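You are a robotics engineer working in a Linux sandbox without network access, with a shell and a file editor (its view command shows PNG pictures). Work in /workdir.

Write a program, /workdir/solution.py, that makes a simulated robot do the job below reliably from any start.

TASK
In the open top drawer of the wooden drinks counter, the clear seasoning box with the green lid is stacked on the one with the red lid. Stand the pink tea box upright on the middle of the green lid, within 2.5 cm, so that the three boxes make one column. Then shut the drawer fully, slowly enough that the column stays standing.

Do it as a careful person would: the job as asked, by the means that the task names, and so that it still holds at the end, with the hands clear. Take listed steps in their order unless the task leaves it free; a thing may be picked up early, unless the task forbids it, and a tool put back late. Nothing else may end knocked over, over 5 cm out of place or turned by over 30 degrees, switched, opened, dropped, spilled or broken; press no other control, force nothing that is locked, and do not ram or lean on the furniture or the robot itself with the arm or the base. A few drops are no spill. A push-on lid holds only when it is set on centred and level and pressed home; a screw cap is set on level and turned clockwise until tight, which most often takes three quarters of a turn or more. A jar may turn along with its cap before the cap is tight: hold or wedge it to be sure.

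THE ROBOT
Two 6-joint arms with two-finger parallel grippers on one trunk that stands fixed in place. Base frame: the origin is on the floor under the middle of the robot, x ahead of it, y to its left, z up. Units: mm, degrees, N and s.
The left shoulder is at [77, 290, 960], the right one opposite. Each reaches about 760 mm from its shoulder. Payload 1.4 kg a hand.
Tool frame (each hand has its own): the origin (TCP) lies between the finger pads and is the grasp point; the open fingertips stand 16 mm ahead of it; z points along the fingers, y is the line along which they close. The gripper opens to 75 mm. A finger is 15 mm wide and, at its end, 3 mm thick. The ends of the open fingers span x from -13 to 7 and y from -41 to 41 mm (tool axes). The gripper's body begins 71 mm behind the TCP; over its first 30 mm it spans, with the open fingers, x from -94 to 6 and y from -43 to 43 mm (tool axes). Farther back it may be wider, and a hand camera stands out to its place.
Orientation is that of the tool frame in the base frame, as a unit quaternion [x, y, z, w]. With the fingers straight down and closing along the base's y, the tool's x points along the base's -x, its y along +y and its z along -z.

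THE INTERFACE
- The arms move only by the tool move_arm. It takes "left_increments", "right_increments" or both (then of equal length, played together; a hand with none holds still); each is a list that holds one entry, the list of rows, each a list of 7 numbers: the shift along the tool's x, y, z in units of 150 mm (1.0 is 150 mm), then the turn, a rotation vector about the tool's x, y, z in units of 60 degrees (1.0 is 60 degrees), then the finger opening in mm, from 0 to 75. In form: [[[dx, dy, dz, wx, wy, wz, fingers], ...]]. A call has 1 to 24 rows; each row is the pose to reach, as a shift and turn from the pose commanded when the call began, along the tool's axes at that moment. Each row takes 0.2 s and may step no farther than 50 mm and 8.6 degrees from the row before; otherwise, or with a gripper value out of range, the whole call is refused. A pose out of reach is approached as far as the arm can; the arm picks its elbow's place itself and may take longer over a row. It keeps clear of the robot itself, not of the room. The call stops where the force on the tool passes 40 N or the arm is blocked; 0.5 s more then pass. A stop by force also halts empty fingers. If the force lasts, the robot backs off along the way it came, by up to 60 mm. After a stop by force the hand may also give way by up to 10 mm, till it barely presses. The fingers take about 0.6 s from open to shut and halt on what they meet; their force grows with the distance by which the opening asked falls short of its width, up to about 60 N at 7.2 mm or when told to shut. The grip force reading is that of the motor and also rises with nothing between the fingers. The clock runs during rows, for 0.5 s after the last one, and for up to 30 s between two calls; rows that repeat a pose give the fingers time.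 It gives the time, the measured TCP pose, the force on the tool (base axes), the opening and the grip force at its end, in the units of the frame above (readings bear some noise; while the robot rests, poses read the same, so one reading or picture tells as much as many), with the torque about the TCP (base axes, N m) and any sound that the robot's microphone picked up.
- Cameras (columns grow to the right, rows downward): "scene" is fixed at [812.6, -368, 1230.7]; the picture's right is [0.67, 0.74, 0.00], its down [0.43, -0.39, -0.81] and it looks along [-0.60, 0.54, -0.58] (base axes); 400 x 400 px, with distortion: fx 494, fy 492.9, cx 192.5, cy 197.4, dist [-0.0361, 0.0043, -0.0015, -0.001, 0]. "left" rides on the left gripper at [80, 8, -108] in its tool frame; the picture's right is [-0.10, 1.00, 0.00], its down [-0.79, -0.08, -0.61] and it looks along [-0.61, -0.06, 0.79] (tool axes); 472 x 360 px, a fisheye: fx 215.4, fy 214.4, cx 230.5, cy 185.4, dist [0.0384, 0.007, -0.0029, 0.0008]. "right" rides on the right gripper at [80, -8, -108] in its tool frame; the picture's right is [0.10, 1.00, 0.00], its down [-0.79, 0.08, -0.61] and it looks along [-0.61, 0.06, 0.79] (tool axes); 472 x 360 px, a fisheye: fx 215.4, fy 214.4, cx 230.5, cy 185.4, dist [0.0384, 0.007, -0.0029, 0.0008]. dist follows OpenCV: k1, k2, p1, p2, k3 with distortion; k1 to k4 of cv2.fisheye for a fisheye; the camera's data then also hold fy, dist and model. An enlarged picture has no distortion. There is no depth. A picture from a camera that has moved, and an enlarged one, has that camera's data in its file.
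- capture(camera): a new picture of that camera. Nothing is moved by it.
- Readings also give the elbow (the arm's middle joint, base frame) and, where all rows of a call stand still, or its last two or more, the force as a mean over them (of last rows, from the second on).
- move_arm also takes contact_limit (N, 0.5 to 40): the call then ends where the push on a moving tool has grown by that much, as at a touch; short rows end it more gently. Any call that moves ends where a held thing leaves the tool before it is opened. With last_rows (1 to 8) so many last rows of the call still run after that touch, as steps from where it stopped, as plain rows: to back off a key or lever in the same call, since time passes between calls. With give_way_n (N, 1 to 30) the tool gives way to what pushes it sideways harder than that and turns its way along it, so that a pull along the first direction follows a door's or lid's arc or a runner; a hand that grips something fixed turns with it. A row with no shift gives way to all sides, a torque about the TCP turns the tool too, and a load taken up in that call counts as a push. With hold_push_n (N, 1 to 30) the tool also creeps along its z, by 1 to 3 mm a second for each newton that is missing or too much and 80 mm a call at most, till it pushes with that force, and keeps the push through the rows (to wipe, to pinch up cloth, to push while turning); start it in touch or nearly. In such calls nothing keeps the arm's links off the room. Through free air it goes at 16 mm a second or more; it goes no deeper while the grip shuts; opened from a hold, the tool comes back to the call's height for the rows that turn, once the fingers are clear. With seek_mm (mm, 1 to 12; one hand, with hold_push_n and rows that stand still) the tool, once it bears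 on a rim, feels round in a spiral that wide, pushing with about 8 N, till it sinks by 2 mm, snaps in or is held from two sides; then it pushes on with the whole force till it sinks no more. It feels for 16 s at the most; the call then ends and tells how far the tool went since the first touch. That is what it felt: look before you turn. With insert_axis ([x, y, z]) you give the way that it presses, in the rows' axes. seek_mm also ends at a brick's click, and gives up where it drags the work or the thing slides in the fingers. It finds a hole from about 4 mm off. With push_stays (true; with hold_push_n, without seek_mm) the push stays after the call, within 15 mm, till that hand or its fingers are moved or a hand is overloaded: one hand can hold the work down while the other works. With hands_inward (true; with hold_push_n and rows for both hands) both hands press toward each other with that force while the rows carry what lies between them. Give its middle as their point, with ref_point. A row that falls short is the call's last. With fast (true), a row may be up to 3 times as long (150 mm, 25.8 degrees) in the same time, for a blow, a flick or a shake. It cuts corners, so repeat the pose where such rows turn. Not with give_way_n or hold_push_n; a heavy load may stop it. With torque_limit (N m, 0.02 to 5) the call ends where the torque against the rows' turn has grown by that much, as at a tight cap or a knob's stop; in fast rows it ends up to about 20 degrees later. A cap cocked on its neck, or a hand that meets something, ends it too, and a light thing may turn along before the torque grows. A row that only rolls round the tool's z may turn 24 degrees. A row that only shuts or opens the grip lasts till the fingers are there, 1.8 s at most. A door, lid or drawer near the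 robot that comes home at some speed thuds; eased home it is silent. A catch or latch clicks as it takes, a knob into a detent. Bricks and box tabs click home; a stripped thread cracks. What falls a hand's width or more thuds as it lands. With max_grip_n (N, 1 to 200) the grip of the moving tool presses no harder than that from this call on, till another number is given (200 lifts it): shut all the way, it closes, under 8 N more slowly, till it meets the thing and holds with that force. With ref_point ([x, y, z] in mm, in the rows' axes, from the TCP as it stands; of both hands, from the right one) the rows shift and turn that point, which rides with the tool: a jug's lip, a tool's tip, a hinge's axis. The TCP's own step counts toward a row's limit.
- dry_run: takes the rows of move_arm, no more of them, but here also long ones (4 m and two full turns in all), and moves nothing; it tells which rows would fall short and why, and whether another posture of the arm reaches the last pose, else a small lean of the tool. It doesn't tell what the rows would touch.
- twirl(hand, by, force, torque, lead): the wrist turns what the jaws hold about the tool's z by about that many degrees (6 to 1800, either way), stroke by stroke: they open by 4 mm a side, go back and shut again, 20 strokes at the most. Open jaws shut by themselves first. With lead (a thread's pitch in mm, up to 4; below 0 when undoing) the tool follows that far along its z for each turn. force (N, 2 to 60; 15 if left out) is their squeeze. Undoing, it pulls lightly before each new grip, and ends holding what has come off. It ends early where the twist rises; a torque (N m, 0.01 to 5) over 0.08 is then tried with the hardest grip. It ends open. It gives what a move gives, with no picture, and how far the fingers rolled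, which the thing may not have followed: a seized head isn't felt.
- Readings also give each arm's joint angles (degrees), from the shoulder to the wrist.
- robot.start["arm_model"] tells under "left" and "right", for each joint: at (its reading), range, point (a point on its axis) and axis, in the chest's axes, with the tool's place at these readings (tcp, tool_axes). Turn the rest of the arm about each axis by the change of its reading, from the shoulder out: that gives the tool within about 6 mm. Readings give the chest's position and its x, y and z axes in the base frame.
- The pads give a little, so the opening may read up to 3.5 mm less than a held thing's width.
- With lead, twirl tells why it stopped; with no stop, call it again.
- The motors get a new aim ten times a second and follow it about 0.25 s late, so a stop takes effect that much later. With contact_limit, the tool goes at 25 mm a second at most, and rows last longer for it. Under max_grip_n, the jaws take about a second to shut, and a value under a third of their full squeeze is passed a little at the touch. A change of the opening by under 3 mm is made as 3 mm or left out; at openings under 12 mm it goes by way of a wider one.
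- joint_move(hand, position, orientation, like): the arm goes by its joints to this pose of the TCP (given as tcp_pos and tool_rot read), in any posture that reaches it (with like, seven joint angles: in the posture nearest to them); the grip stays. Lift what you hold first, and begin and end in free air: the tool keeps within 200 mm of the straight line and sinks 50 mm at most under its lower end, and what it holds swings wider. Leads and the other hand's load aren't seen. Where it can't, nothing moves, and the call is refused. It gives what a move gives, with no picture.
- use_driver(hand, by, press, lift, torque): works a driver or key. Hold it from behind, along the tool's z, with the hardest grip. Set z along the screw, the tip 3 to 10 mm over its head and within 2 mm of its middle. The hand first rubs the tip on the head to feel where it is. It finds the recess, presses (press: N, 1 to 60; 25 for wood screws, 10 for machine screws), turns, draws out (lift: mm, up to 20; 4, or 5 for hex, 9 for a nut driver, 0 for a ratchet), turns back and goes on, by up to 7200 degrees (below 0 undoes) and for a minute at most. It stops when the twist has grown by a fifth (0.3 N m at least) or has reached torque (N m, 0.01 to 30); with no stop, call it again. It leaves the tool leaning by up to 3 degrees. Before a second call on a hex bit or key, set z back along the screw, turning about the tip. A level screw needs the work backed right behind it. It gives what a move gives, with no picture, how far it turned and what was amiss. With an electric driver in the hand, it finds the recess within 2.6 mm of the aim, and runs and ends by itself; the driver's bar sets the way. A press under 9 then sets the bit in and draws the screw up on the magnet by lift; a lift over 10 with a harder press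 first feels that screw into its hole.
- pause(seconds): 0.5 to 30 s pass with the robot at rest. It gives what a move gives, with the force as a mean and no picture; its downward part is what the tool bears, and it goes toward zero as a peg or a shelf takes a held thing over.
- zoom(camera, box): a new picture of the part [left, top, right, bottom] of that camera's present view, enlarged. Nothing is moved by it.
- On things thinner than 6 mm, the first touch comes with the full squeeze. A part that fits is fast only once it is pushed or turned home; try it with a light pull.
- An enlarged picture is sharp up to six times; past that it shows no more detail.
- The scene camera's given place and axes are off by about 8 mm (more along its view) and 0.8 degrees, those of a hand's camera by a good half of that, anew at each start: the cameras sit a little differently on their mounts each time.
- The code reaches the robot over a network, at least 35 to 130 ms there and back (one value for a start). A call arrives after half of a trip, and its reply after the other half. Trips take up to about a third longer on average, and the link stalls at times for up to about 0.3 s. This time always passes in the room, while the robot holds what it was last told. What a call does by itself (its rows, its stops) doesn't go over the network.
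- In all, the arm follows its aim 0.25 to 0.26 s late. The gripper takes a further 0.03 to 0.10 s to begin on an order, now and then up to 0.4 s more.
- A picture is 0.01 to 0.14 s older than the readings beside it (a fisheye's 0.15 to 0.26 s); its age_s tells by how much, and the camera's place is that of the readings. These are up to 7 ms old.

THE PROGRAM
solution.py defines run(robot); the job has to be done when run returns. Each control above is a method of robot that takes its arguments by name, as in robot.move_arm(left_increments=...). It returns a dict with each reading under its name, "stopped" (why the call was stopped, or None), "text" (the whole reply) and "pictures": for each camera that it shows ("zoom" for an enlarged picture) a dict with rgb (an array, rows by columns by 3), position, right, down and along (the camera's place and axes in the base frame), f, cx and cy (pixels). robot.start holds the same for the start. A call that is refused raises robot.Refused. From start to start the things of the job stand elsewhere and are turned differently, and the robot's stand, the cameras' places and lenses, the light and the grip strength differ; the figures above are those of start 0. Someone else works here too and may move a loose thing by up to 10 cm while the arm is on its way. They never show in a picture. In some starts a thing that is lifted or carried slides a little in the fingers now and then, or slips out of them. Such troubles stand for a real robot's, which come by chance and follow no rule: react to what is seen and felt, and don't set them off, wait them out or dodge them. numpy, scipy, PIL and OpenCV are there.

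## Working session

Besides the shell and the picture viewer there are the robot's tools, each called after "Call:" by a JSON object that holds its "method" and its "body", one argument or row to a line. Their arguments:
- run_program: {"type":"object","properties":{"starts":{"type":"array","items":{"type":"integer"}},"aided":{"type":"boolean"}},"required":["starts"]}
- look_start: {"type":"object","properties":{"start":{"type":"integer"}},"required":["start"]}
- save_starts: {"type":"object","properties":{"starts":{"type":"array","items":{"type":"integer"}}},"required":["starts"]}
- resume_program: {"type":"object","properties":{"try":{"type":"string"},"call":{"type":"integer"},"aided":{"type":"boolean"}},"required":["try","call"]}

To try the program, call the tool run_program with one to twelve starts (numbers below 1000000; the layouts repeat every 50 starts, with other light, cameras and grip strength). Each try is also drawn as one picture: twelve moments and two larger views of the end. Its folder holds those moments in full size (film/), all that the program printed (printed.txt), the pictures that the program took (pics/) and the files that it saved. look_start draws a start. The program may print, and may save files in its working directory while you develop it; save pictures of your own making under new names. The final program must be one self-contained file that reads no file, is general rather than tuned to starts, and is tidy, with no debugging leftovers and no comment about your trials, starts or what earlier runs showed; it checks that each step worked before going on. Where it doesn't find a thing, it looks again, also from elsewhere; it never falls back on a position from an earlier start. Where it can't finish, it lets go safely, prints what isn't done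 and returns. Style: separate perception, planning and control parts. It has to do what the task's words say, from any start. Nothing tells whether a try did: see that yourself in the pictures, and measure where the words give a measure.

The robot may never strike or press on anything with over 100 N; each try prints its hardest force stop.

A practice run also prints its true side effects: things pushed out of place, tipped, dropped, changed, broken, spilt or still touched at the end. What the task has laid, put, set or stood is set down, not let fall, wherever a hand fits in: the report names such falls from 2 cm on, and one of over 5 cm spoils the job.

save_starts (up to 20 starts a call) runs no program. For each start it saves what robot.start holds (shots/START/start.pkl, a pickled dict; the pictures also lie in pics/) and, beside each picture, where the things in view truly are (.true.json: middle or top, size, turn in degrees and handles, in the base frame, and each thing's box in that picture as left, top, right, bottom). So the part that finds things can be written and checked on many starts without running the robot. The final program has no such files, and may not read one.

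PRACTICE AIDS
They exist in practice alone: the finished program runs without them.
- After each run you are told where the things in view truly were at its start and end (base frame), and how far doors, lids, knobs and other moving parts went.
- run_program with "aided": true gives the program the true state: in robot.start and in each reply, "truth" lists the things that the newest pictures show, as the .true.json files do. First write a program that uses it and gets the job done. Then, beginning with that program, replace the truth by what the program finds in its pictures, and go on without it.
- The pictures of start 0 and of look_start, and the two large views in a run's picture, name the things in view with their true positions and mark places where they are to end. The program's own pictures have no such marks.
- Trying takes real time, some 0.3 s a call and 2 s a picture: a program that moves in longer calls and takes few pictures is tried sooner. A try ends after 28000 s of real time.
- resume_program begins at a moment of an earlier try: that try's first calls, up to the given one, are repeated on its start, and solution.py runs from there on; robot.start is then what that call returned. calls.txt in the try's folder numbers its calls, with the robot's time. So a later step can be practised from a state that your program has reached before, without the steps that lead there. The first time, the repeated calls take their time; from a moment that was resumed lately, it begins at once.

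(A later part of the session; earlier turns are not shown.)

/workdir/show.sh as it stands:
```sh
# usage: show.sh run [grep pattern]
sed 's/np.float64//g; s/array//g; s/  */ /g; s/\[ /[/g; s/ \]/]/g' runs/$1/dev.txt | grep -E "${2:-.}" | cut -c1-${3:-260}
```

```bash
cd /workdir; cat devhooks.py dev2.py; ls runs/018_start17 | head -60; sh show.sh 018_start17 "HARD|PLAN|Trying" 200 | head -50; echo; sh show.sh 018_start11 "HARD|PLAN|Trying" 200
```

```text
# ---- dev hooks ----
import pickle as _pk, time as _time
np.set_printoptions(suppress=True, precision=1, linewidth=200)
_LOG=[]
class _Wrap:
    def __init__(s,r): s._r=r; s.start=r.start; s.Refused=r.Refused; _LOG.append(('start',{},r.start)); s.n=0
    def __getattr__(s,k):
        f=getattr(s._r,k)
        def g(**kw):
            r=f(**kw); s.n+=1; _LOG.append((k,kw,r))
            if k=='move_arm':
                for h in('left','right'):
                    if h+'_increments' in kw:
                        rows=kw[h+'_increments'][0]
                        print('   #%d t%.1f %s rows %d d %s'%(s.n,r['t'],h,len(rows),np.array(rows[-1][:3])*150),'at',r[h+'_tcp_pos'],'F',r[h+'_wrist_force'],'gap',r[h+'_finger_gap'],r[h+'_grasp_force'],{a:b for a,b in kw.items() if 'incr' not in a} or '',r['stopped'] or '',
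                              [l for l in r['text'].split('\n') if not l.startswith(('t:','left_','right_','chest','left joints','right joints','truth'))and l] or '')
            return r
        return g
def _draw(view,blocks,s=2):
    im=cv2.resize(np.ascontiguousarray(view.rgb[...,::-1]),None,fx=s,fy=s,interpolation=cv2.INTER_CUBIC)
    o=Outline(view,blocks)
    if o.points:
        off=o.search(3)
        for p,f in zip(o.pixels,off):
            cv2.circle(im,tuple(((p+.5)*s).astype(int).tolist()),1,(255,255,0) if abs(f)<2 else (0,0,255),-1)
    return im
def _truth(name='lotus tea box'):
    for k,kw,r in _LOG[::-1]:
        t=r.get('truth')
        if t:
            for x in (t['things'] if isinstance(t,dict) else t):
                if x['name']==name: return x

_TF=[None]
def _tf():
    d=_truth('top drawer of the drinks counter')
    if d and _TF[0] is None:
        u=-np.array(d['axis']);u/=np.linalg.norm(u);H=np.array(d['handles'][0])+27.4*u
        _TF[0]=level_pose(H[0],H[1],np.degrees(np.arctan2(u[1],u[0])))
    return _TF[0]
_DBG={}
def _patch():
    g=globals()
    r0=g['refine']
    def refine(view,camera,layout,*a,**k):
        o=r0(view,camera,layout,*a,**k);_DBG['last']=(view,o);return o
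    g['refine']=refine
    l0=Job.look
    def look(s,*a,**k):
        d0=s.arm.doubt;st=dict(layout=dict(vars(s.layout)),error=s.arm.error.copy(),doubt=d0,held=None if s.arm.held is None else s.arm.held.pose,gap=s.arm.gap,mount=s.arm.mount,given=s.arm.given_mount,hand=s.arm.hand,a=a,k=k)
        ok=l0(s,*a,**k);view,(cam,L,fit)=_DBG['last'];t=_truth();L=s.layout;_LOG.append(('look',{},st))
        tf=_tf()
        print('LOOK #%d'%s.robot.n,'ok' if ok else 'FAIL','d%.0f'%d0,'err',s.arm.error,'at',s.here[:3,3],'lid',L.lid,'op%.0f'%L.opening,'tea',L.tea,L.tea_foot,L.tea_size if L.tea_size!=TEA_SIZE else '',
              'TRUE',t and tf is not None and (transform(inverse(tf),t['centre']),round(wrap(t['yaw']-np.degrees(np.arctan2(tf[1,0],tf[0,0])),180)),t.get('tilt')),' '.join('%s%.2f/%d'%(k[:2],fit.support(k),fit.due[k]) for k in fit.due),
              '' if s.arm.held is None else ('HELD',s.arm.held.pose[:3,3],'box',(s.here@s.arm.held.pose)[:3,3],turn_vector((s.here@s.arm.held.pose)[:3,:3])))
        im=_draw(view,seen_from(cam,L))
        if s.arm.held is not None:
            b=s.arm.held.moved(inverse(s.arm.mount))
            for p in view.pixels(b.corners()): cv2.circle(im,tuple(((p+.5)*2).astype(int).tolist()),4,(0,255,255),1)
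        cv2.imwrite('o_%03d.png'%s.robot.n,im)
        return ok
    Job.look=look
    for name in ('plan_step','plan_push'):
        def mk(f,name):
            def w(*a,**k):
                t0=_time.time();o=f(*a,**k)
                if isinstance(o,Plan):print('PLAN',o.hand,'m%.1f'%o.merit,'z',o.tool[:3,2]*10,'x',o.tool[:3,0]*10,'p',o.tool[:3,3],'shift',o.shift,'%.1fs'%(_time.time()-t0))
                else:print('PLAN',name,o and (o.hand,[(t[:3,2]*10,t[:3,3]) for t in (o.first,o.last)]))
                return o
            return w
        g[name]=mk(g[name],name)
    f0=Job.find_things
    def ft(s):
        f0(s);tf=_tf();print('FOUND',s.layout,'TRUE',tf is not None and tf[:2,3])
    Job.find_things=ft
_patch()
_run=run
def run(robot):
    import sys,traceback
    robot=_Wrap(robot);out=sys.stdout;sys.stdout=open('dev.txt','w')
    try:_run(robot)
    except Exception:traceback.print_exc(file=sys.stdout);print('Not done: CRASH')
    finally:
        _pk.dump(_LOG,open('log.pkl','wb'));sys.stdout.close();sys.stdout=out
        print(''.join(l[:110]+'\n' for l in open('dev.txt').read().split('\n') if l.startswith(('Not done','Trying')))[-500:])
calls.txt
dev.txt
film
film.png
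log.pkl
o_005.png
o_007.png
o_009.png
o_011.png
o_018.png
o_020.png
o_022.png
o_024.png
o_031.png
o_033.png
o_035.png
o_037.png
o_044.png
o_046.png
o_048.png
o_050.png
o_058.png
o_060.png
o_062.png
o_064.png
o_070.png
o_072.png
o_074.png
o_076.png
o_081.png
o_083.png
o_085.png
o_087.png
o_095.png
o_097.png
o_099.png
o_101.png
o_111.png
o_113.png
o_115.png
o_117.png
o_124.png
o_126.png
o_128.png
o_130.png
o_140.png
o_142.png
o_144.png
o_146.png
o_156.png
o_158.png
o_160.png
o_162.png
o_172.png
o_174.png
o_176.png
o_178.png
o_188.png
o_190.png
o_192.png
HARD right [6.4 3.5 -6.8] [-7.7 2.9 -5.7] [8.1 -19.5 35.4] [-17.7 -17.7 0.]
Trying (hard) stopped in row 4 (right hand): the arm was blocked (hand on something outside); the commanded pose is now the measured one
HARD right [6.4 3.5 -6.8] [-7.7 2.9 -5.7] [8.1 -19.5 35.4] [-17.7 -17.7 0.]
Trying (hard) stopped in row 4 (right hand): the arm was blocked (hand on something outside); the commanded pose is now the measured one
HARD right [6.4 3.5 -6.8] [-7.7 2.9 -5.7] [8.1 -19.5 35.4] [-17.7 -17.7 0.]
Trying (hard) stopped in row 4 (right hand): the arm was blocked (hand on something outside); the commanded pose is now the measured one
HARD right [6.4 3.5 -6.8] [-7.7 2.9 -5.7] [8.1 -19.5 35.4] [-17.7 -17.7 0.]
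Trying (hard) stopped in row 4 (right hand): the arm was blocked (hand on something outside); the commanded pose is now the measured one
HARD right [6.4 3.5 -6.8] [-7.7 2.9 -5.7] [8.1 -19.5 35.4] [-20. -34.6 0.]
Trying (hard) stopped in row 4 (right hand): the arm was blocked (hand on something outside); the commanded pose is now the measured one
HARD right [6.4 3.5 -6.8] [-7.7 2.9 -5.7] [8.1 -19.5 35.4] [-20. -34.6 0.]
Trying (hard) stopped in row 6 (right hand): the arm was blocked (hand on something outside); the commanded pose is now the measured one
HARD right [6.4 3.5 -6.8] [-7.7 2.9 -5.7] [8.1 -19.5 35.4] [-20. -34.6 0.]
Trying (hard) stopped in row 4 (right hand): the arm was blocked (hand on something outside); the commanded pose is now the measured one
HARD right [6.4 3.5 -6.8] [-7.7 2.9 -5.7] [8.1 -19.5 35.4] [-20. -34.6 0.]
HARD right [6.4 3.5 -6.8] [-7.7 2.9 -5.7] [8.1 -19.5 35.4] [-20. -34.6 0.]
Trying (hard) stopped in row 4 (right hand): the arm was blocked (hand on something outside); the commanded pose is now the measured one
HARD done [206.3 129.8 -0.5]
PLAN right m-0.2 z [6.4 3.5 -6.8] x [-7.7 2.9 -5.7] p [-4.9 -19.5 35.4] shift [18.7 -45.8 0.] 2.6s
PLAN right m-0.2 z [6.4 3.5 -6.8] x [-7.7 2.9 -5.7] p [-4.9 -19.5 35.4] shift [19.2 -45.9 0.] 2.8s
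PLAN right m0.2 z [6.4 3.5 -6.8] x [-7.7 2.9 -5.7] p [-4.9 -19.5 35.4] shift [18.9 -46.1 0.] 2.9s
PLAN right m0.2 z [6.4 3.5 -6.8] x [-7.7 2.9 -5.7] p [-4.9 -19.5 35.4] shift [18.8 -82.4 0.] 3.1s
PLAN right m0.4 z [6.4 3.5 -6.8] x [-7.7 2.9 -5.7] p [-4.9 -19.5 35.4] shift [18.7 -81.8 0.] 2.7s
PLAN right m0.4 z [6.4 3.5 -6.8] x [-7.7 2.9 -5.7] p [-4.9 -19.5 35.4] shift [19.1 -82.1 0.] 2.6s
PLAN right m0.3 z [6.4 3.5 -6.8] x [-7.7 2.9 -5.7] p [-4.9 -19.5 35.4] shift [17.1 -82.9 0.] 2.6s
PLAN right m0.3 z [6.4 3.5 -6.8] x [-7.7 2.9 -5.7] p [-4.9 -19.5 35.4] shift [16.3 -83. 0.] 2.6s
PLAN right m0.4 z [6.4 3.5 -6.8] x [-7.7 2.9 -5.7] p [-4.9 -19.5 35.4] shift [9.5 -75. 0.] 2.6s
PLAN right m0.5 z [6.4 3.5 -6.8] x [-7.7 2.9 -5.7] p [-4.9 -19.5 35.4] shift [9.4 -75. 0.] 2.5s
PLAN right m0.5 z [6.4 3.5 -6.8] x [-7.7 2.9 -5.7] p [-4.9 -19.5 35.4] shift [8.7 -74. 0.] 2.7s
PLAN right m0.5 z [6.4 3.5 -6.8] x [-7.7 2.9 -5.7] p [-4.9 -19.5 35.4] shift [8.6 -73.9 0.] 2.7s
PLAN right m0.4 z [6.4 3.5 -6.8] x [-7.7 2.9 -5.7] p [-4.9 -19.5 35.4] shift [5.6 -74. 0.] 2.6s
PLAN right m0.4 z [6.4 2.6 -7.2] x [-7.7 2.2 -6.] p [-17.9 -19.5 40.4] shift [1.4 -72.1 0.] 2.1s
PLAN right m0.3 z [7.1 0. -7.1] x [-7.1 0. -7.1] p [-24. 0. 11.5] shift None 0.8s
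PLAN plan_push ('right', [(([7.7, 0. , -6.4]), ([-12.3, -45. , 755.3])), (([9.7, 2.6, -0.]), ([283.5, -49.1, 745.]))])

HARD right [6.4 2.6 -7.2] [-7.7 2.2 -6.] [34.1 -19.5 40.4] [-21.7 -12.5 0.]
Trying (hard) the tea box has been moved
HARD done [102. 87.3 0.]
PLAN right m-3.6 z [1.9 -0. -9.8] x [-0. -10. 0.] p [-0.9 0. 46.1] shift [48. -39.3 0.] 11.0s
PLAN right m-3.8 z [1.7 4.1 -9.] x [-0.8 9.1 4.] p [-1.1 21.4 47.5] shift [17.7 -17.7 0.] 10.7s
PLAN right m-3.7 z [1.2 5.4 -8.3] x [-5.1 -6.8 -5.2] p [-5.5 -0.8 47.3] shift [17.7 -17.7 0.] 11.3s
Trying again: stopped in row 4 (right hand): the force on the tool passed its limit at 40 N (the readings are from after the stop); the commanded pose is now the measured one.
PLAN right m-1.3 z [1.9 1.4 -9.7] x [0.3 -9.9 -1.4] p [-14. -16.8 46.9] shift [39. 9.8 0.] 4.8s
PLAN right m-1.1 z [1.9 1.4 -9.7] x [0.3 -9.9 -1.4] p [-14. -16.8 46.9] shift [55.2 9.8 0.] 5.1s
PLAN right m-1.1 z [1.9 1.4 -9.7] x [0.3 -9.9 -1.4] p [-14. -16.8 46.9] shift [55.9 10.2 0.] 5.1s
PLAN right m-1.2 z [1.9 -0. -9.8] x [-0. -10. 0.] p [-13.9 -21.5 46.1] shift [58.6 11.1 0.] 5.5s
PLAN right m-1.1 z [1.9 -0. -9.8] x [-0. -10. 0.] p [-13.9 -21.5 46.1] shift [40. 0. 0.] 5.0s
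PLAN right m-1.3 z [1.9 1.4 -9.7] x [0.3 -9.9 -1.4] p [-14. -16.8 46.9] shift [58.2 12.5 0.] 5.3s
PLAN right m-1.0 z [1.9 -0. -9.8] x [-0. -10. 0.] p [-13.9 -21.5 46.1] shift [40. 0. 0.] 5.0s
PLAN left m-0.8 z [0. -1.9 -9.8] x [-10. 0. 0.] p [0. 18.4 46.1] shift [33. -0.8 0.] 5.1s
PLAN left m-0.9 z [0.9 -2.2 -9.7] x [-9.6 2.3 -1.4] p [14.9 15.9 46.9] shift [33.4 -1.4 0.] 5.2s
PLAN right m-0.0 z [5. 0. -8.7] x [-8.7 0. -5.] p [8. 0. 11.5] shift None 0.7s
PLAN right m0.2 z [5. 0. -8.7] x [-8.7 0. -5.] p [8. 0. 11.5] shift None 0.7s
PLAN plan_push ('left', [(([7.5, -4.3, -5.]), ([-12. , 51.9, 753.])), (([9.7, -2.6, -0.]), ([286. , 49.1, 745.]))])
```

```bash
cd /workdir; sh show.sh 018_start17 "." 250 | sed -n '8,24p'; echo ...; sh show.sh 018_start17 "." 250 | grep -n "#12[4-9] \|#13[0-9] \|#140 "
```

```text
LOOK #7 ok d12 err [-4.4 0.9 2.9 1.8 -0.9 -0.3] at [198. 97.1 706.9] lid [132.9 -75.4 -0.1] op299 tea [202.8 127.9 -0.5] 574.0 TRUE (([202.6, 126. , 611.]), 0, 0) wo1.00/32 li0.88/38 te0.88/366 
 #8 t28.5 right rows 4 d [4.6 -0.7 28.4] at [607.2, 64.6, 682.7] F [-6.4, -3.1, 3.2] gap 74.9 0.0 
LOOK #9 ok d4 err [-5.1 1.4 3.4 1.7 -0.6 -0.2] at [212.6 108.6 686.] lid [132.9 -75.4 -0.1] op299 tea [202.8 127.9 -0.5] 574.0 TRUE (([202.6, 126. , 611.]), 0, 0) te0.89/404 
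 #10 t30.3 right rows 5 d [12.1 -10.7 15.9] at [605.3, 63.5, 659.8] F [-6.0, -4.4, 3.2] gap 74.9 0.0 
LOOK #11 ok d4 err [-5.3 1.6 4. 1.8 -0.5 0.] at [210.7 107.4 663.3] lid [132.9 -75.4 -0.1] op299 tea [202.8 127.9 -0.7] 574.0 TRUE (([202.6, 126. , 611.]), 0, 0) te0.85/474 
 #12 t31.7 right rows 3 d [5.6 -3.2 6.9] at [605.4, 64.2, 649.7] F [-6.1, -3.2, 4.4] gap 74.9 0.0 
 #13 t33.1 right rows 3 d [3.8 -2.5 5.1] at [609.2, 66.8, 645.9] F [4.8, 2.6, -0.7] gap 74.9 0.0 
 #14 t34.9 right rows 6 d [56.5 -56.6 5.1] at [610.4, 64.2, 639.7] F [-8.5, -5.2, 10.3] gap 74.9 0.1 
 #15 t36.5 right rows 4 d [11.4 -18.4 -8.1] at [603.1, 55.8, 639.1] F [7.8, 5.4, 3.1] gap 74.9 0.4 
 #16 t38.4 right rows 4 d [6.2 -9.5 -8.5] at [597.1, 50.2, 644.8] F [2.3, 1.7, -0.2] gap 74.9 0.1 stopped in row 4 (right hand): the arm was blocked (hand on something outside); the commanded pose is now the measured one ['stops so far: 1', 'stopped 
Trying (hard) stopped in row 4 (right hand): the arm was blocked (hand on something outside); the commanded pose is now the measured one
 #17 t43.5 right rows 17 d [-87.5 26.8 -261.8] at [490.7, -39.8, 874.5] F [1.7, 0.9, -1.4] gap 74.9 0.0 ['stops so far: 1']
LOOK #18 ok d15 err [0.3 1.6 -0.6 1.7 -0.7 -0.5] at [98.8 6.1 873.9] lid [132.4 -75.5 0.] op299 tea [202.8 127.7 -0.1] 574.0 TRUE (([202.6, 126. , 611.]), 0, 0) pa1.00/481 le0.98/331 ri0.83/336 wo0.63/289 li1.00/227 te0.96/226 
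HARD right [6.4 3.5 -6.8] [-7.7 2.9 -5.7] [8.1 -19.5 35.4] [-17.7 -17.7 0.]
 #19 t51.3 right rows 12 d [-47.9 75.8 153.4] at [578.9, 33.4, 751.2] F [4.3, 2.2, 0.3] gap 74.9 0.1 ['stops so far: 1']
LOOK #20 ok d10 err [-4.5 1.7 3.1 1.8 -0.7 0.] at [183.9 78.1 753.9] lid [132.5 -75.4 0.] op299 tea [202.8 127.2 -0.3] 574.0 TRUE (([202.6, 126. , 611.]), 0, 0) wo1.00/165 li1.00/122 te0.89/309 
 #21 t53.5 right rows 7 d [7. 16.4 74.] at [609.9, 62.7, 688.2] F [-8.5, -4.6, 2.4] gap 74.9 0.1 ['stops so far: 1']
...
143:LOOK #124 ok d16 err [-0.2 1.7 -0.1 1.8 -0.7 -0.5] at [100.7 9.4 878.6] lid [132.4 -75.4 -0.] op299 tea [205.8 129.9 0.2] 574.0 TRUE (([205.6, 129. , 611.]), 0, 0) pa1.00/449 le0.98/334 ri0.82/328 wo0.62/299 li1.00/226 te0.98/224 
145: #125 t247.2 right rows 12 d [-48.9 79.3 161.8] at [578.9, 36.6, 737.6] F [-7.5, -4.0, 2.2] gap 74.9 0.0 ['stops so far: 8']
146:LOOK #126 ok d10 err [-5.6 1.7 3.2 1.8 -0.7 0.] at [183.1 81.2 740.3] lid [132.4 -75.4 -0.] op299 tea [205.9 129.7 0.1] 574.0 TRUE (([205.6, 129. , 611.]), 0, 0) wo1.00/138 li1.00/114 te0.90/344 
147: #127 t249.2 right rows 6 d [20.2 11. 62.6] at [595.8, 62.2, 678.2] F [-4.4, -4.0, 2.8] gap 74.9 0.0 ['stops so far: 8']
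148:LOOK #128 ok d6 err [-3.9 0.1 3.4 1.7 -0.5 0.] at [202.2 104.9 681.] lid [132.4 -75.4 -0.] op299 tea [205.8 129.8 -0.1] 574.0 TRUE (([205.6, 129. , 611.]), 0, 0) te0.87/435 
149: #129 t250.8 right rows 4 d [14.8 -7.8 14.8] at [592.1, 64.2, 654.3] F [-8.2, -5.5, 5.4] gap 74.9 0.0 ['stops so far: 8']
150:LOOK #130 ok d4 err [-5.4 -1.8 3.5 2.5 -0.4 0.2] at [197.2 105.3 658.] lid [132.4 -75.4 -0.] op299 tea [205.9 130. -0.4] 574.0 TRUE (([205.6, 129. , 611.]), 0, 0) te0.93/547 
151: #131 t252.0 right rows 2 d [1. 3. 6.8] at [596.4, 70.7, 651.5] F [-6.7, -5.5, 3.1] gap 74.9 0.0 ['stops so far: 8']
152: #132 t253.2 right rows 3 d [4.9 -4.1 5.] at [595.4, 70.1, 644.3] F [-8.3, -5.7, 4.0] gap 74.9 0.0 ['stops so far: 8']
153: #133 t255.0 right rows 6 d [40.4 -61.5 6.5] at [603.8, 58.7, 641.6] F [-5.4, -3.7, 9.7] gap 74.9 0.0 ['stops so far: 8']
154: #134 t256.6 right rows 5 d [-21.1 -26. 0.4] at [624.8, 27.0, 641.8] F [3.5, 2.6, 4.6] gap 74.9 0.1 ['stops so far: 8']
155: #135 t258.2 right rows 5 d [-8.9 -14.6 0.8] at [631.6, 10.4, 641.4] F [2.4, 2.2, 4.2] gap 74.9 0.3 ['stops so far: 8']
156: #136 t259.8 right rows 5 d [-8.7 -14.7 1.] at [602.0, -25.7, 601.7] F [-3.2, -1.1, 3.9] gap 74.9 0.0 ['stops so far: 8']
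157: #137 t261.4 right rows 5 d [-7.1 6.5 -5.9] at [598.2, -28.6, 598.2] F [-4.5, -1.9, 2.6] gap 74.9 0.1 ['stops so far: 8']
158: #138 t263.1 right rows 5 d [-14.2 5.5 -26.8] at [594.0, -30.3, 623.5] F [5.5, 2.9, -3.5] gap 74.9 0.1 ['stops so far: 8']
159: #139 t266.5 right rows 13 d [-50.6 32.3 -266.] at [492.3, -50.6, 880.8] F [-1.6, -0.7, -0.7] gap 74.9 0.1 ['stops so far: 8']
160:LOOK #140 ok d18 err [0.4 1.7 0.2 1.7 -0.8 -0.4] at [100.4 -4.5 880.7] lid [121. -96.1 -15.5] op299 tea [206.1 130.1 0.] 574.0 TRUE (([205.6, 129. , 611.]), 0, 0) pa1.00/441 le0.97/342 ri0.88/344 wo0.60/298 li1.00/229 te0.98/222 
```

View /workdir/runs/018_start17/film.png

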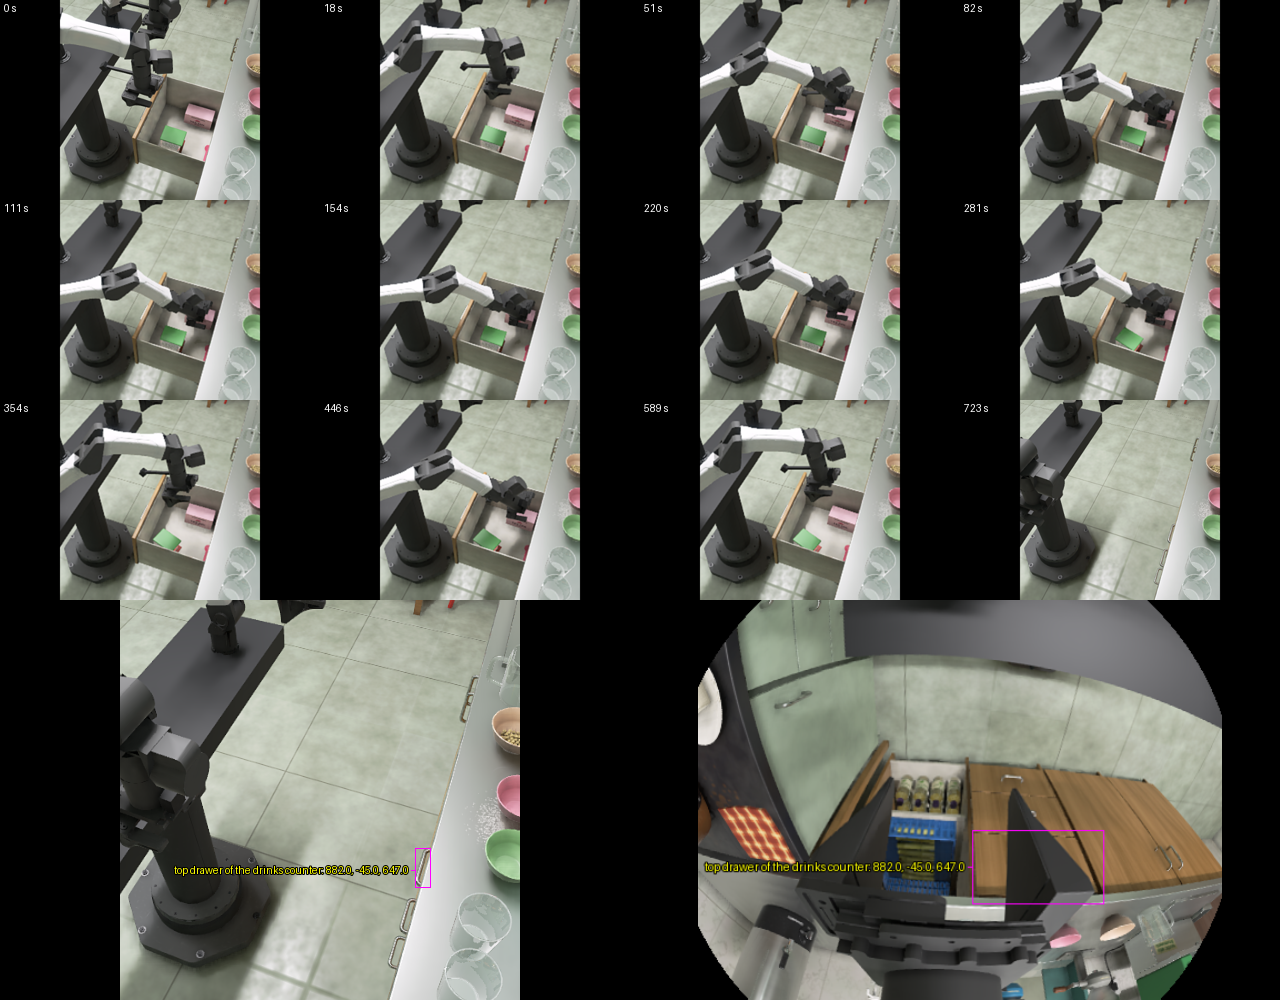

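```bash
cd /workdir; ls runs | tr '\n' ' '; cat > d1.py <<'E'
import re,glob,sys,numpy as np
np.set_printoptions(suppress=True,precision=1,linewidth=200)
def nums(s): return np.array([float(x) for x in re.findall(r'-?\d+\.?\d*',s)])
for f in sorted(glob.glob('runs/*/dev.txt')):
    if len(sys.argv)>1 and not any(a in f for a in sys.argv[1:]):continue
    L=[l.replace('np.float64','').replace('array','') for l in open(f)]
    tru=None;cur=None;out=[]
    for l in L+['PLAN end']:
        if l.startswith('LOOK') and 'TRUE (' in l:
            t=nums(l.split('TRUE')[1].split(' wo')[0])[:4]; tru=t
            if cur is not None and cur['n']<3: cur['t0']=t
            if cur is not None: cur['n']+=1
        if l.startswith('Trying') and cur is not None: cur['msg']=l[10:70].strip()
        if l.startswith(('PLAN','HARD')):
            if cur is not None and cur['n']>2: out.append((cur,tru))
            cur=None
            if 'None' in l or 'plan_push' in l or 'done' in l or 'end' in l: continue
            v=re.findall(r'\[([^\]]*)\]',l)
            if len(v)<4: continue
            z,x,p,s=[nums(a) for a in v[:4]]
            cur=dict(hand=l.split()[1],z=z,x=x,p=p,s=s,n=0,t0=tru,msg='')
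    for c,t in out:
        y=np.cross(c['z'],c['x'])/10
        d=t[:2]-c['t0'][:2];s=c['s'][:2]
        print(f.split('/')[1][:11].replace('start',''),c['hand'][0],'up',np.array([c['x'][2],y[2],c['z'][2]]),'y',y[:2],'at',c['t0'][:2].round(),'s',s.round(),'got',d.round(),'%.2f'%(d@s/(s@s)),c['msg'][:30])
E
python d1.py | sed 's/  */ /g; s/\[ /[/g; s/ \]/]/g; s/\. / /g; s/\.\]/]/g'
```

```text
003_start0 004_start25 005_start2 006_start0 006_start6 006_start9 007_start0 007_start22 007_start25 008_start12 009_start12 010_start0 010_start22 011_start22 012_start19 012_start29 013_start13 013_start28 014_start13 014_start17 014_start2 014_start22 014_start3 014_start7 015_start1 015_start10 015_start15 015_start18 015_start2 015_start26 015_start5 015_start7 016_start10 016_start18 016_start26 016_start4 016_start6 016_start7 017_start11 017_start14 017_start16 017_start19 017_start20 017_start21 017_start8 017_start9 018_start11 018_start17 018_start25 014_17 r up [-6 3.4 -7.2] y [0 9.4] at [203 126] s [22 -44] got [35 -41] 1.07 
014_22 l up [0 -3.4 -9.4] y [0 9.4] at [164 36] s [-10 39] got [0 0] 0.00 
014_3 l up [3.8 3.4 -8.6] y [-0 9.4] at [86 120] s [25 0] got [26 1] 1.05 
014_3 l up [1.3 3.4 -9.3] y [-0 9.4] at [112 121] s [24 -6] got [26 -4] 1.03 
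014_3 r up [-3.8 3.4 -8.6] y [0 9.4] at [137 117] s [9 -35] got [13 -32] 0.95 
014_7 l up [-1.3 3.4 -9.3] y [0 9.4] at [171 103] s [-20 -21] got [-20 -21] 0.98 
015_1 l up [-5 3.4 -8] y [-0 9.4] at [229 120] s [-18 -38] got [-14 -32] 0.83 
015_10 l up [-3.8 -3.4 -8.6] y [2.3 9.1] at [174 42] s [40 0] got [51 -3] 1.27 
015_18 l up [-1.3 -3.4 -9.3] y [-0 9.4] at [161 21] s [18 18] got [22 13] 1.00 
015_18 l up [-1.3 -3.4 -9.3] y [2.2 9.1] at [183 35] s [-3 13] got [-1 4] 0.28 
015_18 l up [-2.6 -3.4 -9] y [0 9.4] at [182 38] s [25 0] got [30 -5] 1.22 
015_18 l up [-2.6 -3.5 -9] y [2.3 9.1] at [212 33] s [13 13] got [13 8] 0.81 
015_2 r up [-2.6 3.4 -9] y [-0 9.4] at [131 81] s [16 -58] got [0 0] 0.00 in: the tea box has been moved
015_26 l up [-1.3 -3.4 -9.3] y [2.2 9.1] at [166 127] s [22 12] got [0 0] 0.00 in: the tea box has been moved
015_26 l up [-3.8 3.4 -8.6] y [2.3 9.1] at [166 127] s [23 -44] got [23 -45] 1.02 
015_26 l up [-3.8 3.4 -8.6] y [0 9.4] at [189 82] s [-13 2] got [-13 4] 1.03 
015_5 l up [-1.3 -3.4 -9.3] y [2.2 9.1] at [147 15] s [18 34] got [18 27] 0.85 
015_7 l up [-1.3 3.4 -9.3] y [0 9.4] at [171 103] s [10 -21] got [12 -26] 1.23 
016_10 l up [-3.8 -3.4 -8.6] y [2.3 9.1] at [174 42] s [40 0] got [50 -4] 1.24 
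016_18 l up [-1.3 -3.4 -9.3] y [-0 9.4] at [180 31] s [18 18] got [0 0] 0.00 
016_18 l up [-1.3 -3.4 -9.3] y [2.2 9.1] at [180 31] s [14 16] got [16 11] 0.86 
016_18 l up [-2.6 -3.5 -9] y [2.3 9.1] at [196 42] s [14 5] got [18 4] 1.23 
016_26 l up [-1.3 -3.4 -9.3] y [2.2 9.1] at [118 40] s [24 6] got [31 3] 1.23 
016_4 r up [-6 3.4 -7.2] y [0 9.4] at [226 112] s [-16 -29] got [-8 -25] 0.79 
016_7 l up [-1.3 3.4 -9.3] y [0 9.4] at [171 103] s [11 -21] got [8 -18] 0.86 
017_11 r up [-6 3.4 -7.2] y [0 9.4] at [178 110] s [12 -22] got [15 -22] 1.05 
017_14 r up [-3.8 3.4 -8.6] y [0 9.4] at [186 113] s [-6 -30] got [-2 -19] 0.63 
017_16 r up [-3.8 3.4 -8.6] y [0 9.4] at [203 110] s [-9 -27] got [-5 -20] 0.74 
017_19 r up [-5 3.4 -8] y [-0 9.4] at [206 122] s [-26 -40] got [-24 -40] 0.98 
017_8 l up [3.8 3.4 -8.6] y [-0 9.4] at [87 108] s [12 -22] got [12 -23] 1.05 
017_8 l up [1.2 4.5 -8.8] y [-2.2 8.6] at [99 84] s [25 0] got [25 -1] 0.99 
017_8 l up [1.3 3.4 -9.3] y [-0 9.4] at [124 83] s [26 -1] got [25 -1] 0.96 
017_9 r up [-5 3.4 -8] y [-0 9.4] at [219 132] s [-25 -49] got [-19 -47] 0.92 
018_11 r up [-6 3.4 -7.2] y [0 9.4] at [102 87] s [-22 -12] got [0 0] 0.00 rd) the tea box has been moved
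018_11 r up [4 1.9 -9] y [9.8 0] at [102 87] s [18 -18] got [1 -1] 0.04 
018_11 r up [-5.2 1.9 -8.3] y [-8.5 4.9] at [103 86] s [18 -18] got [25 -12] 1.04 in: stopped in row 4 (right ha
018_11 r up [-1.4 -1.9 -9.7] y [-9.8 -0] at [128 74] s [39 10] got [-2 -1] -0.06 
018_11 r up [-1.4 -1.9 -9.7] y [-9.8 -0] at [125 74] s [55 10] got [-1 -1] -0.01 
018_11 r up [-1.4 -1.9 -9.7] y [-9.8 -0] at [125 73] s [56 10] got [-3 0] -0.05 
018_11 r up [0 -1.9 -9.8] y [-9.8 0] at [122 73] s [59 11] got [-1 -1] -0.03 
018_11 r up [0 -1.9 -9.8] y [-9.8 0] at [120 71] s [40 0] got [2 -1] 0.05 
018_11 r up [-1.4 -1.9 -9.7] y [-9.8 -0] at [122 71] s [58 12] got [0 0] 0.00 
018_11 r up [0 -1.9 -9.8] y [-9.8 0] at [122 71] s [40 0] got [10 -4] 0.25 
018_11 l up [-1.4 -1.9 -9.7] y [2.5 9.4] at [132 66] s [33 -1] got [42 -9] 1.26 
018_17 r up [-5.7 4.6 -6.8] y [-0 8.9] at [203 126] s [-18 -18] got [0 0] 0.00 rd) stopped in row 4 (right ha
018_17 r up [-5.7 4.6 -6.8] y [-0 8.9] at [203 126] s [-18 -18] got [1 1] -0.06 rd) stopped in row 4 (right ha
018_17 r up [-5.7 4.6 -6.8] y [-0 8.9] at [204 127] s [-18 -18] got [0 0] 0.00 rd) stopped in row 4 (right ha
018_17 r up [-5.7 4.6 -6.8] y [-0 8.9] at [204 127] s [-18 -18] got [0 0] 0.00 rd) stopped in row 4 (right ha
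018_17 r up [-5.7 4.6 -6.8] y [-0 8.9] at [204 127] s [-20 -35] got [1 1] -0.03 rd) stopped in row 4 (right ha
018_17 r up [-5.7 4.6 -6.8] y [-0 8.9] at [205 128] s [-20 -35] got [0 0] 0.00 rd) stopped in row 6 (right ha
018_17 r up [-5.7 4.6 -6.8] y [-0 8.9] at [205 128] s [-20 -35] got [0 0] 0.00 rd) stopped in row 4 (right ha
018_17 r up [-5.7 4.6 -6.8] y [-0 8.9] at [205 128] s [-20 -35] got [1 1] -0.03 
018_17 r up [-5.7 4.6 -6.8] y [-0 8.9] at [206 129] s [-20 -35] got [0 0] 0.00 rd) stopped in row 4 (right ha
018_17 r up [-5.7 4.6 -6.8] y [-0 8.9] at [206 129] s [19 -46] got [0 0] 0.00 
018_17 r up [-5.7 4.6 -6.8] y [-0 8.9] at [206 129] s [19 -46] got [0 0] 0.00 
018_17 r up [-5.7 4.6 -6.8] y [-0 8.9] at [206 129] s [19 -82] got [0 0] 0.00 
018_17 r up [-5.7 4.6 -6.8] y [-0 8.9] at [206 129] s [19 -82] got [0 0] 0.00 
018_17 r up [-5.7 4.6 -6.8] y [-0 8.9] at [206 129] s [19 -82] got [1 1] -0.01 
018_17 r up [-5.7 4.6 -6.8] y [-0 8.9] at [207 130] s [17 -83] got [1 0] 0.00 
018_17 r up [-5.7 4.6 -6.8] y [-0 8.9] at [208 130] s [16 -83] got [7 -9] 0.12 
018_17 r up [-5.7 4.6 -6.8] y [-0 8.9] at [215 121] s [10 -75] got [0 0] 0.00 
018_17 r up [-5.7 4.6 -6.8] y [-0 8.9] at [215 121] s [9 -75] got [1 -1] 0.01 
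018_17 r up [-5.7 4.6 -6.8] y [-0 8.9] at [216 120] s [9 -74] got [0 0] 0.00 
018_17 r up [-5.7 4.6 -6.8] y [-0 8.9] at [216 120] s [9 -74] got [3 0] 0.00 
018_17 r up [-5.7 4.6 -6.8] y [-0 8.9] at [219 120] s [6 -74] got [4 -2] 0.03 
018_17 r up [-6 3.4 -7.2] y [0 9.4] at [223 118] s [1 -72] got [12 -74] 1.03 
018_25 r up [-5.7 4.5 -6.8] y [-4.4 7.7] at [183 118] s [-35 -20] got [0 0] 0.00 
018_25 r up [-6 3.4 -7.2] y [-4.7 8.1] at [183 118] s [-52 -30] got [-43 -24] 0.82 
018_25 r up [-5 3.5 -8] y [-2.4 9.2] at [140 94] s [-24 -6] got [-18 -1] 0.71 
018_25 r up [-5.2 1.9 -8.3] y [-5 8.4] at [102 89] s [-26 -8] got [0 0] 0.00 
018_25 r up [-5.2 1.9 -8.3] y [-5 8.4] at [102 89] s [40 0] got [42 6] 1.05 
018_25 r up [-5 3.5 -8] y [-2.4 9.2] at [144 95] s [36 -12] got [42 -8] 1.13 
```

```bash
cd /workdir; sh show.sh 018_start11 "." 230 > /tmp/a.txt; n=$(grep -n "passed its limit" /tmp/a.txt | head -1 | cut -d: -f1); sed -n "$((n-15)),$((n+4))p" /tmp/a.txt
```

```text
LOOK #38 ok d9 err [17.3 -18.4 -12.4 -2.8 5.1 0.1] at [115.4 62.7 755.9] lid [132.7 -75.3 -0.3] op302 tea [103.1 86.7 -0.6] 574.0 TRUE (([102.7, 86.3, 611.]), 0, 0) pa0.73/209 le0.76/287 wo0.00/55 li0.86/189 te0.75/382 
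 #39 t111.2 right rows 5 d [8.1 7.9 30.8] at [470.0, 39.7, 741.4] F [-0.4, 0.4, 1.2] gap 75.1 0.0 
LOOK #40 ok d5 err [13.2 -24.7 -9.3 -2.4 4.1 0.1] at [108.5 73.1 732.2] lid [132.7 -75.4 -0.3] op302 tea [103.4 87.3 0.1] 574.0 TRUE (([102.7, 86.3, 611.]), 0, 0) pa0.46/64 wo1.00/39 li1.00/123 te0.95/431 
 #41 t113.0 right rows 5 d [13.6 12.5 31.1] at [453.1, 41.8, 707.1] F [-6.9, -4.2, 2.3] gap 75.1 0.1 
LOOK #42 ok d5 err [14.5 -24.9 -6.3 -2.1 4.5 0.1] at [98.4 85.2 701.1] lid [132.7 -75.4 -0.3] op301 tea [103.7 87.4 0.1] 574.0 TRUE (([102.7, 86.3, 611.]), 0, 0) pa0.55/47 wo1.00/18 te0.98/507 
 #43 t114.7 right rows 5 d [13.2 -3. 21.8] at [452.5, 42.9, 680.4] F [-2.1, -1.7, 1.9] gap 75.1 0.0 
LOOK #44 ok d4 err [14. -25.2 -6.5 -1.9 4.3 -0.] at [98.1 86.9 674.4] lid [132.7 -75.4 -0.3] op301 tea [103.9 87.4 0.2] 574.0 TRUE (([102.7, 86.3, 611.]), 0, 0) pa0.86/39 te0.98/552 
 #45 t116.0 right rows 3 d [4.7 -1.3 7.1] at [453.6, 44.6, 677.9] F [-7.0, -3.3, 4.0] gap 75.1 0.1 
 #46 t117.0 right rows 2 d [3.7 1.7 4.6] at [454.2, 45.3, 677.3] F [-9.5, -6.2, 7.0] gap 74.7 0.0 
 #47 t117.9 right rows 2 d [3.8 2.6 3.9] at [455.0, 45.8, 676.5] F [4.0, 1.8, 4.9] gap 74.7 0.1 
 #48 t118.9 right rows 2 d [3.7 3.5 3.2] at [454.8, 45.9, 676.1] F [5.6, 2.4, 6.0] gap 74.7 0.0 
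 #49 t119.9 right rows 2 d [3.6 3.4 2.8] at [454.1, 45.5, 676.0] F [-2.3, -2.8, 6.9] gap 74.7 0.0 
 #50 t121.2 right rows 4 d [6.9 1.5 8.7] at [454.3, 46.1, 674.7] F [-4.5, -4.0, 10.6] gap 74.7 0.1 
 #51 t123.0 right rows 6 d [-3. -23.3 -14.4] at [458.7, 43.0, 675.1] F [2.8, 1.7, 7.4] gap 74.7 0.0 
 #52 t124.4 right rows 4 d [7.3 -26. -4.4] at [486.3, 49.8, 673.8] F [-12.4, -4.9, 6.5] gap 74.7 0.0 
 #53 t126.8 right rows 4 d [4. -12.5 -1.2] at [514.3, 64.9, 698.9] F [-9.1, -4.9, -1.7] gap 74.7 0.1 stopped in row 4 (right hand): the force on the tool passed its limit at 40 N (the readings are from after the stop); the command
Trying again: stopped in row 4 (right hand): the force on the tool passed its limit at 40 N (the readings are from after the stop); the commanded pose is now the measured one.
 #54 t130.2 right rows 13 d [-67.8 23.4 -190.2] at [501.7, -2.3, 899.8] F [7.5, 4.3, 2.4] gap 75.1 0.1 ['stops so far: 1, the hardest at 40 N']
LOOK #55 ok d17 err [17.1 -17.4 -1.8 -2.6 2.1 0.5] at [109.4 22.5 898.1] lid [146.5 -78. -2.9] op301 tea [126. 74.2 1.1] 574.0 TRUE (([127.5, 74.2, 611.]), 1, 0) pa1.00/65 le1.00/336 ri0.96/285 wo0.61/325 li1.00/217 te0.93/254 
PLAN right m-1.3 z [1.9 1.4 -9.7] x [0.3 -9.9 -1.4] p [-14. -16.8 46.9] shift [39. 9.8 0.] 4.8s
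```

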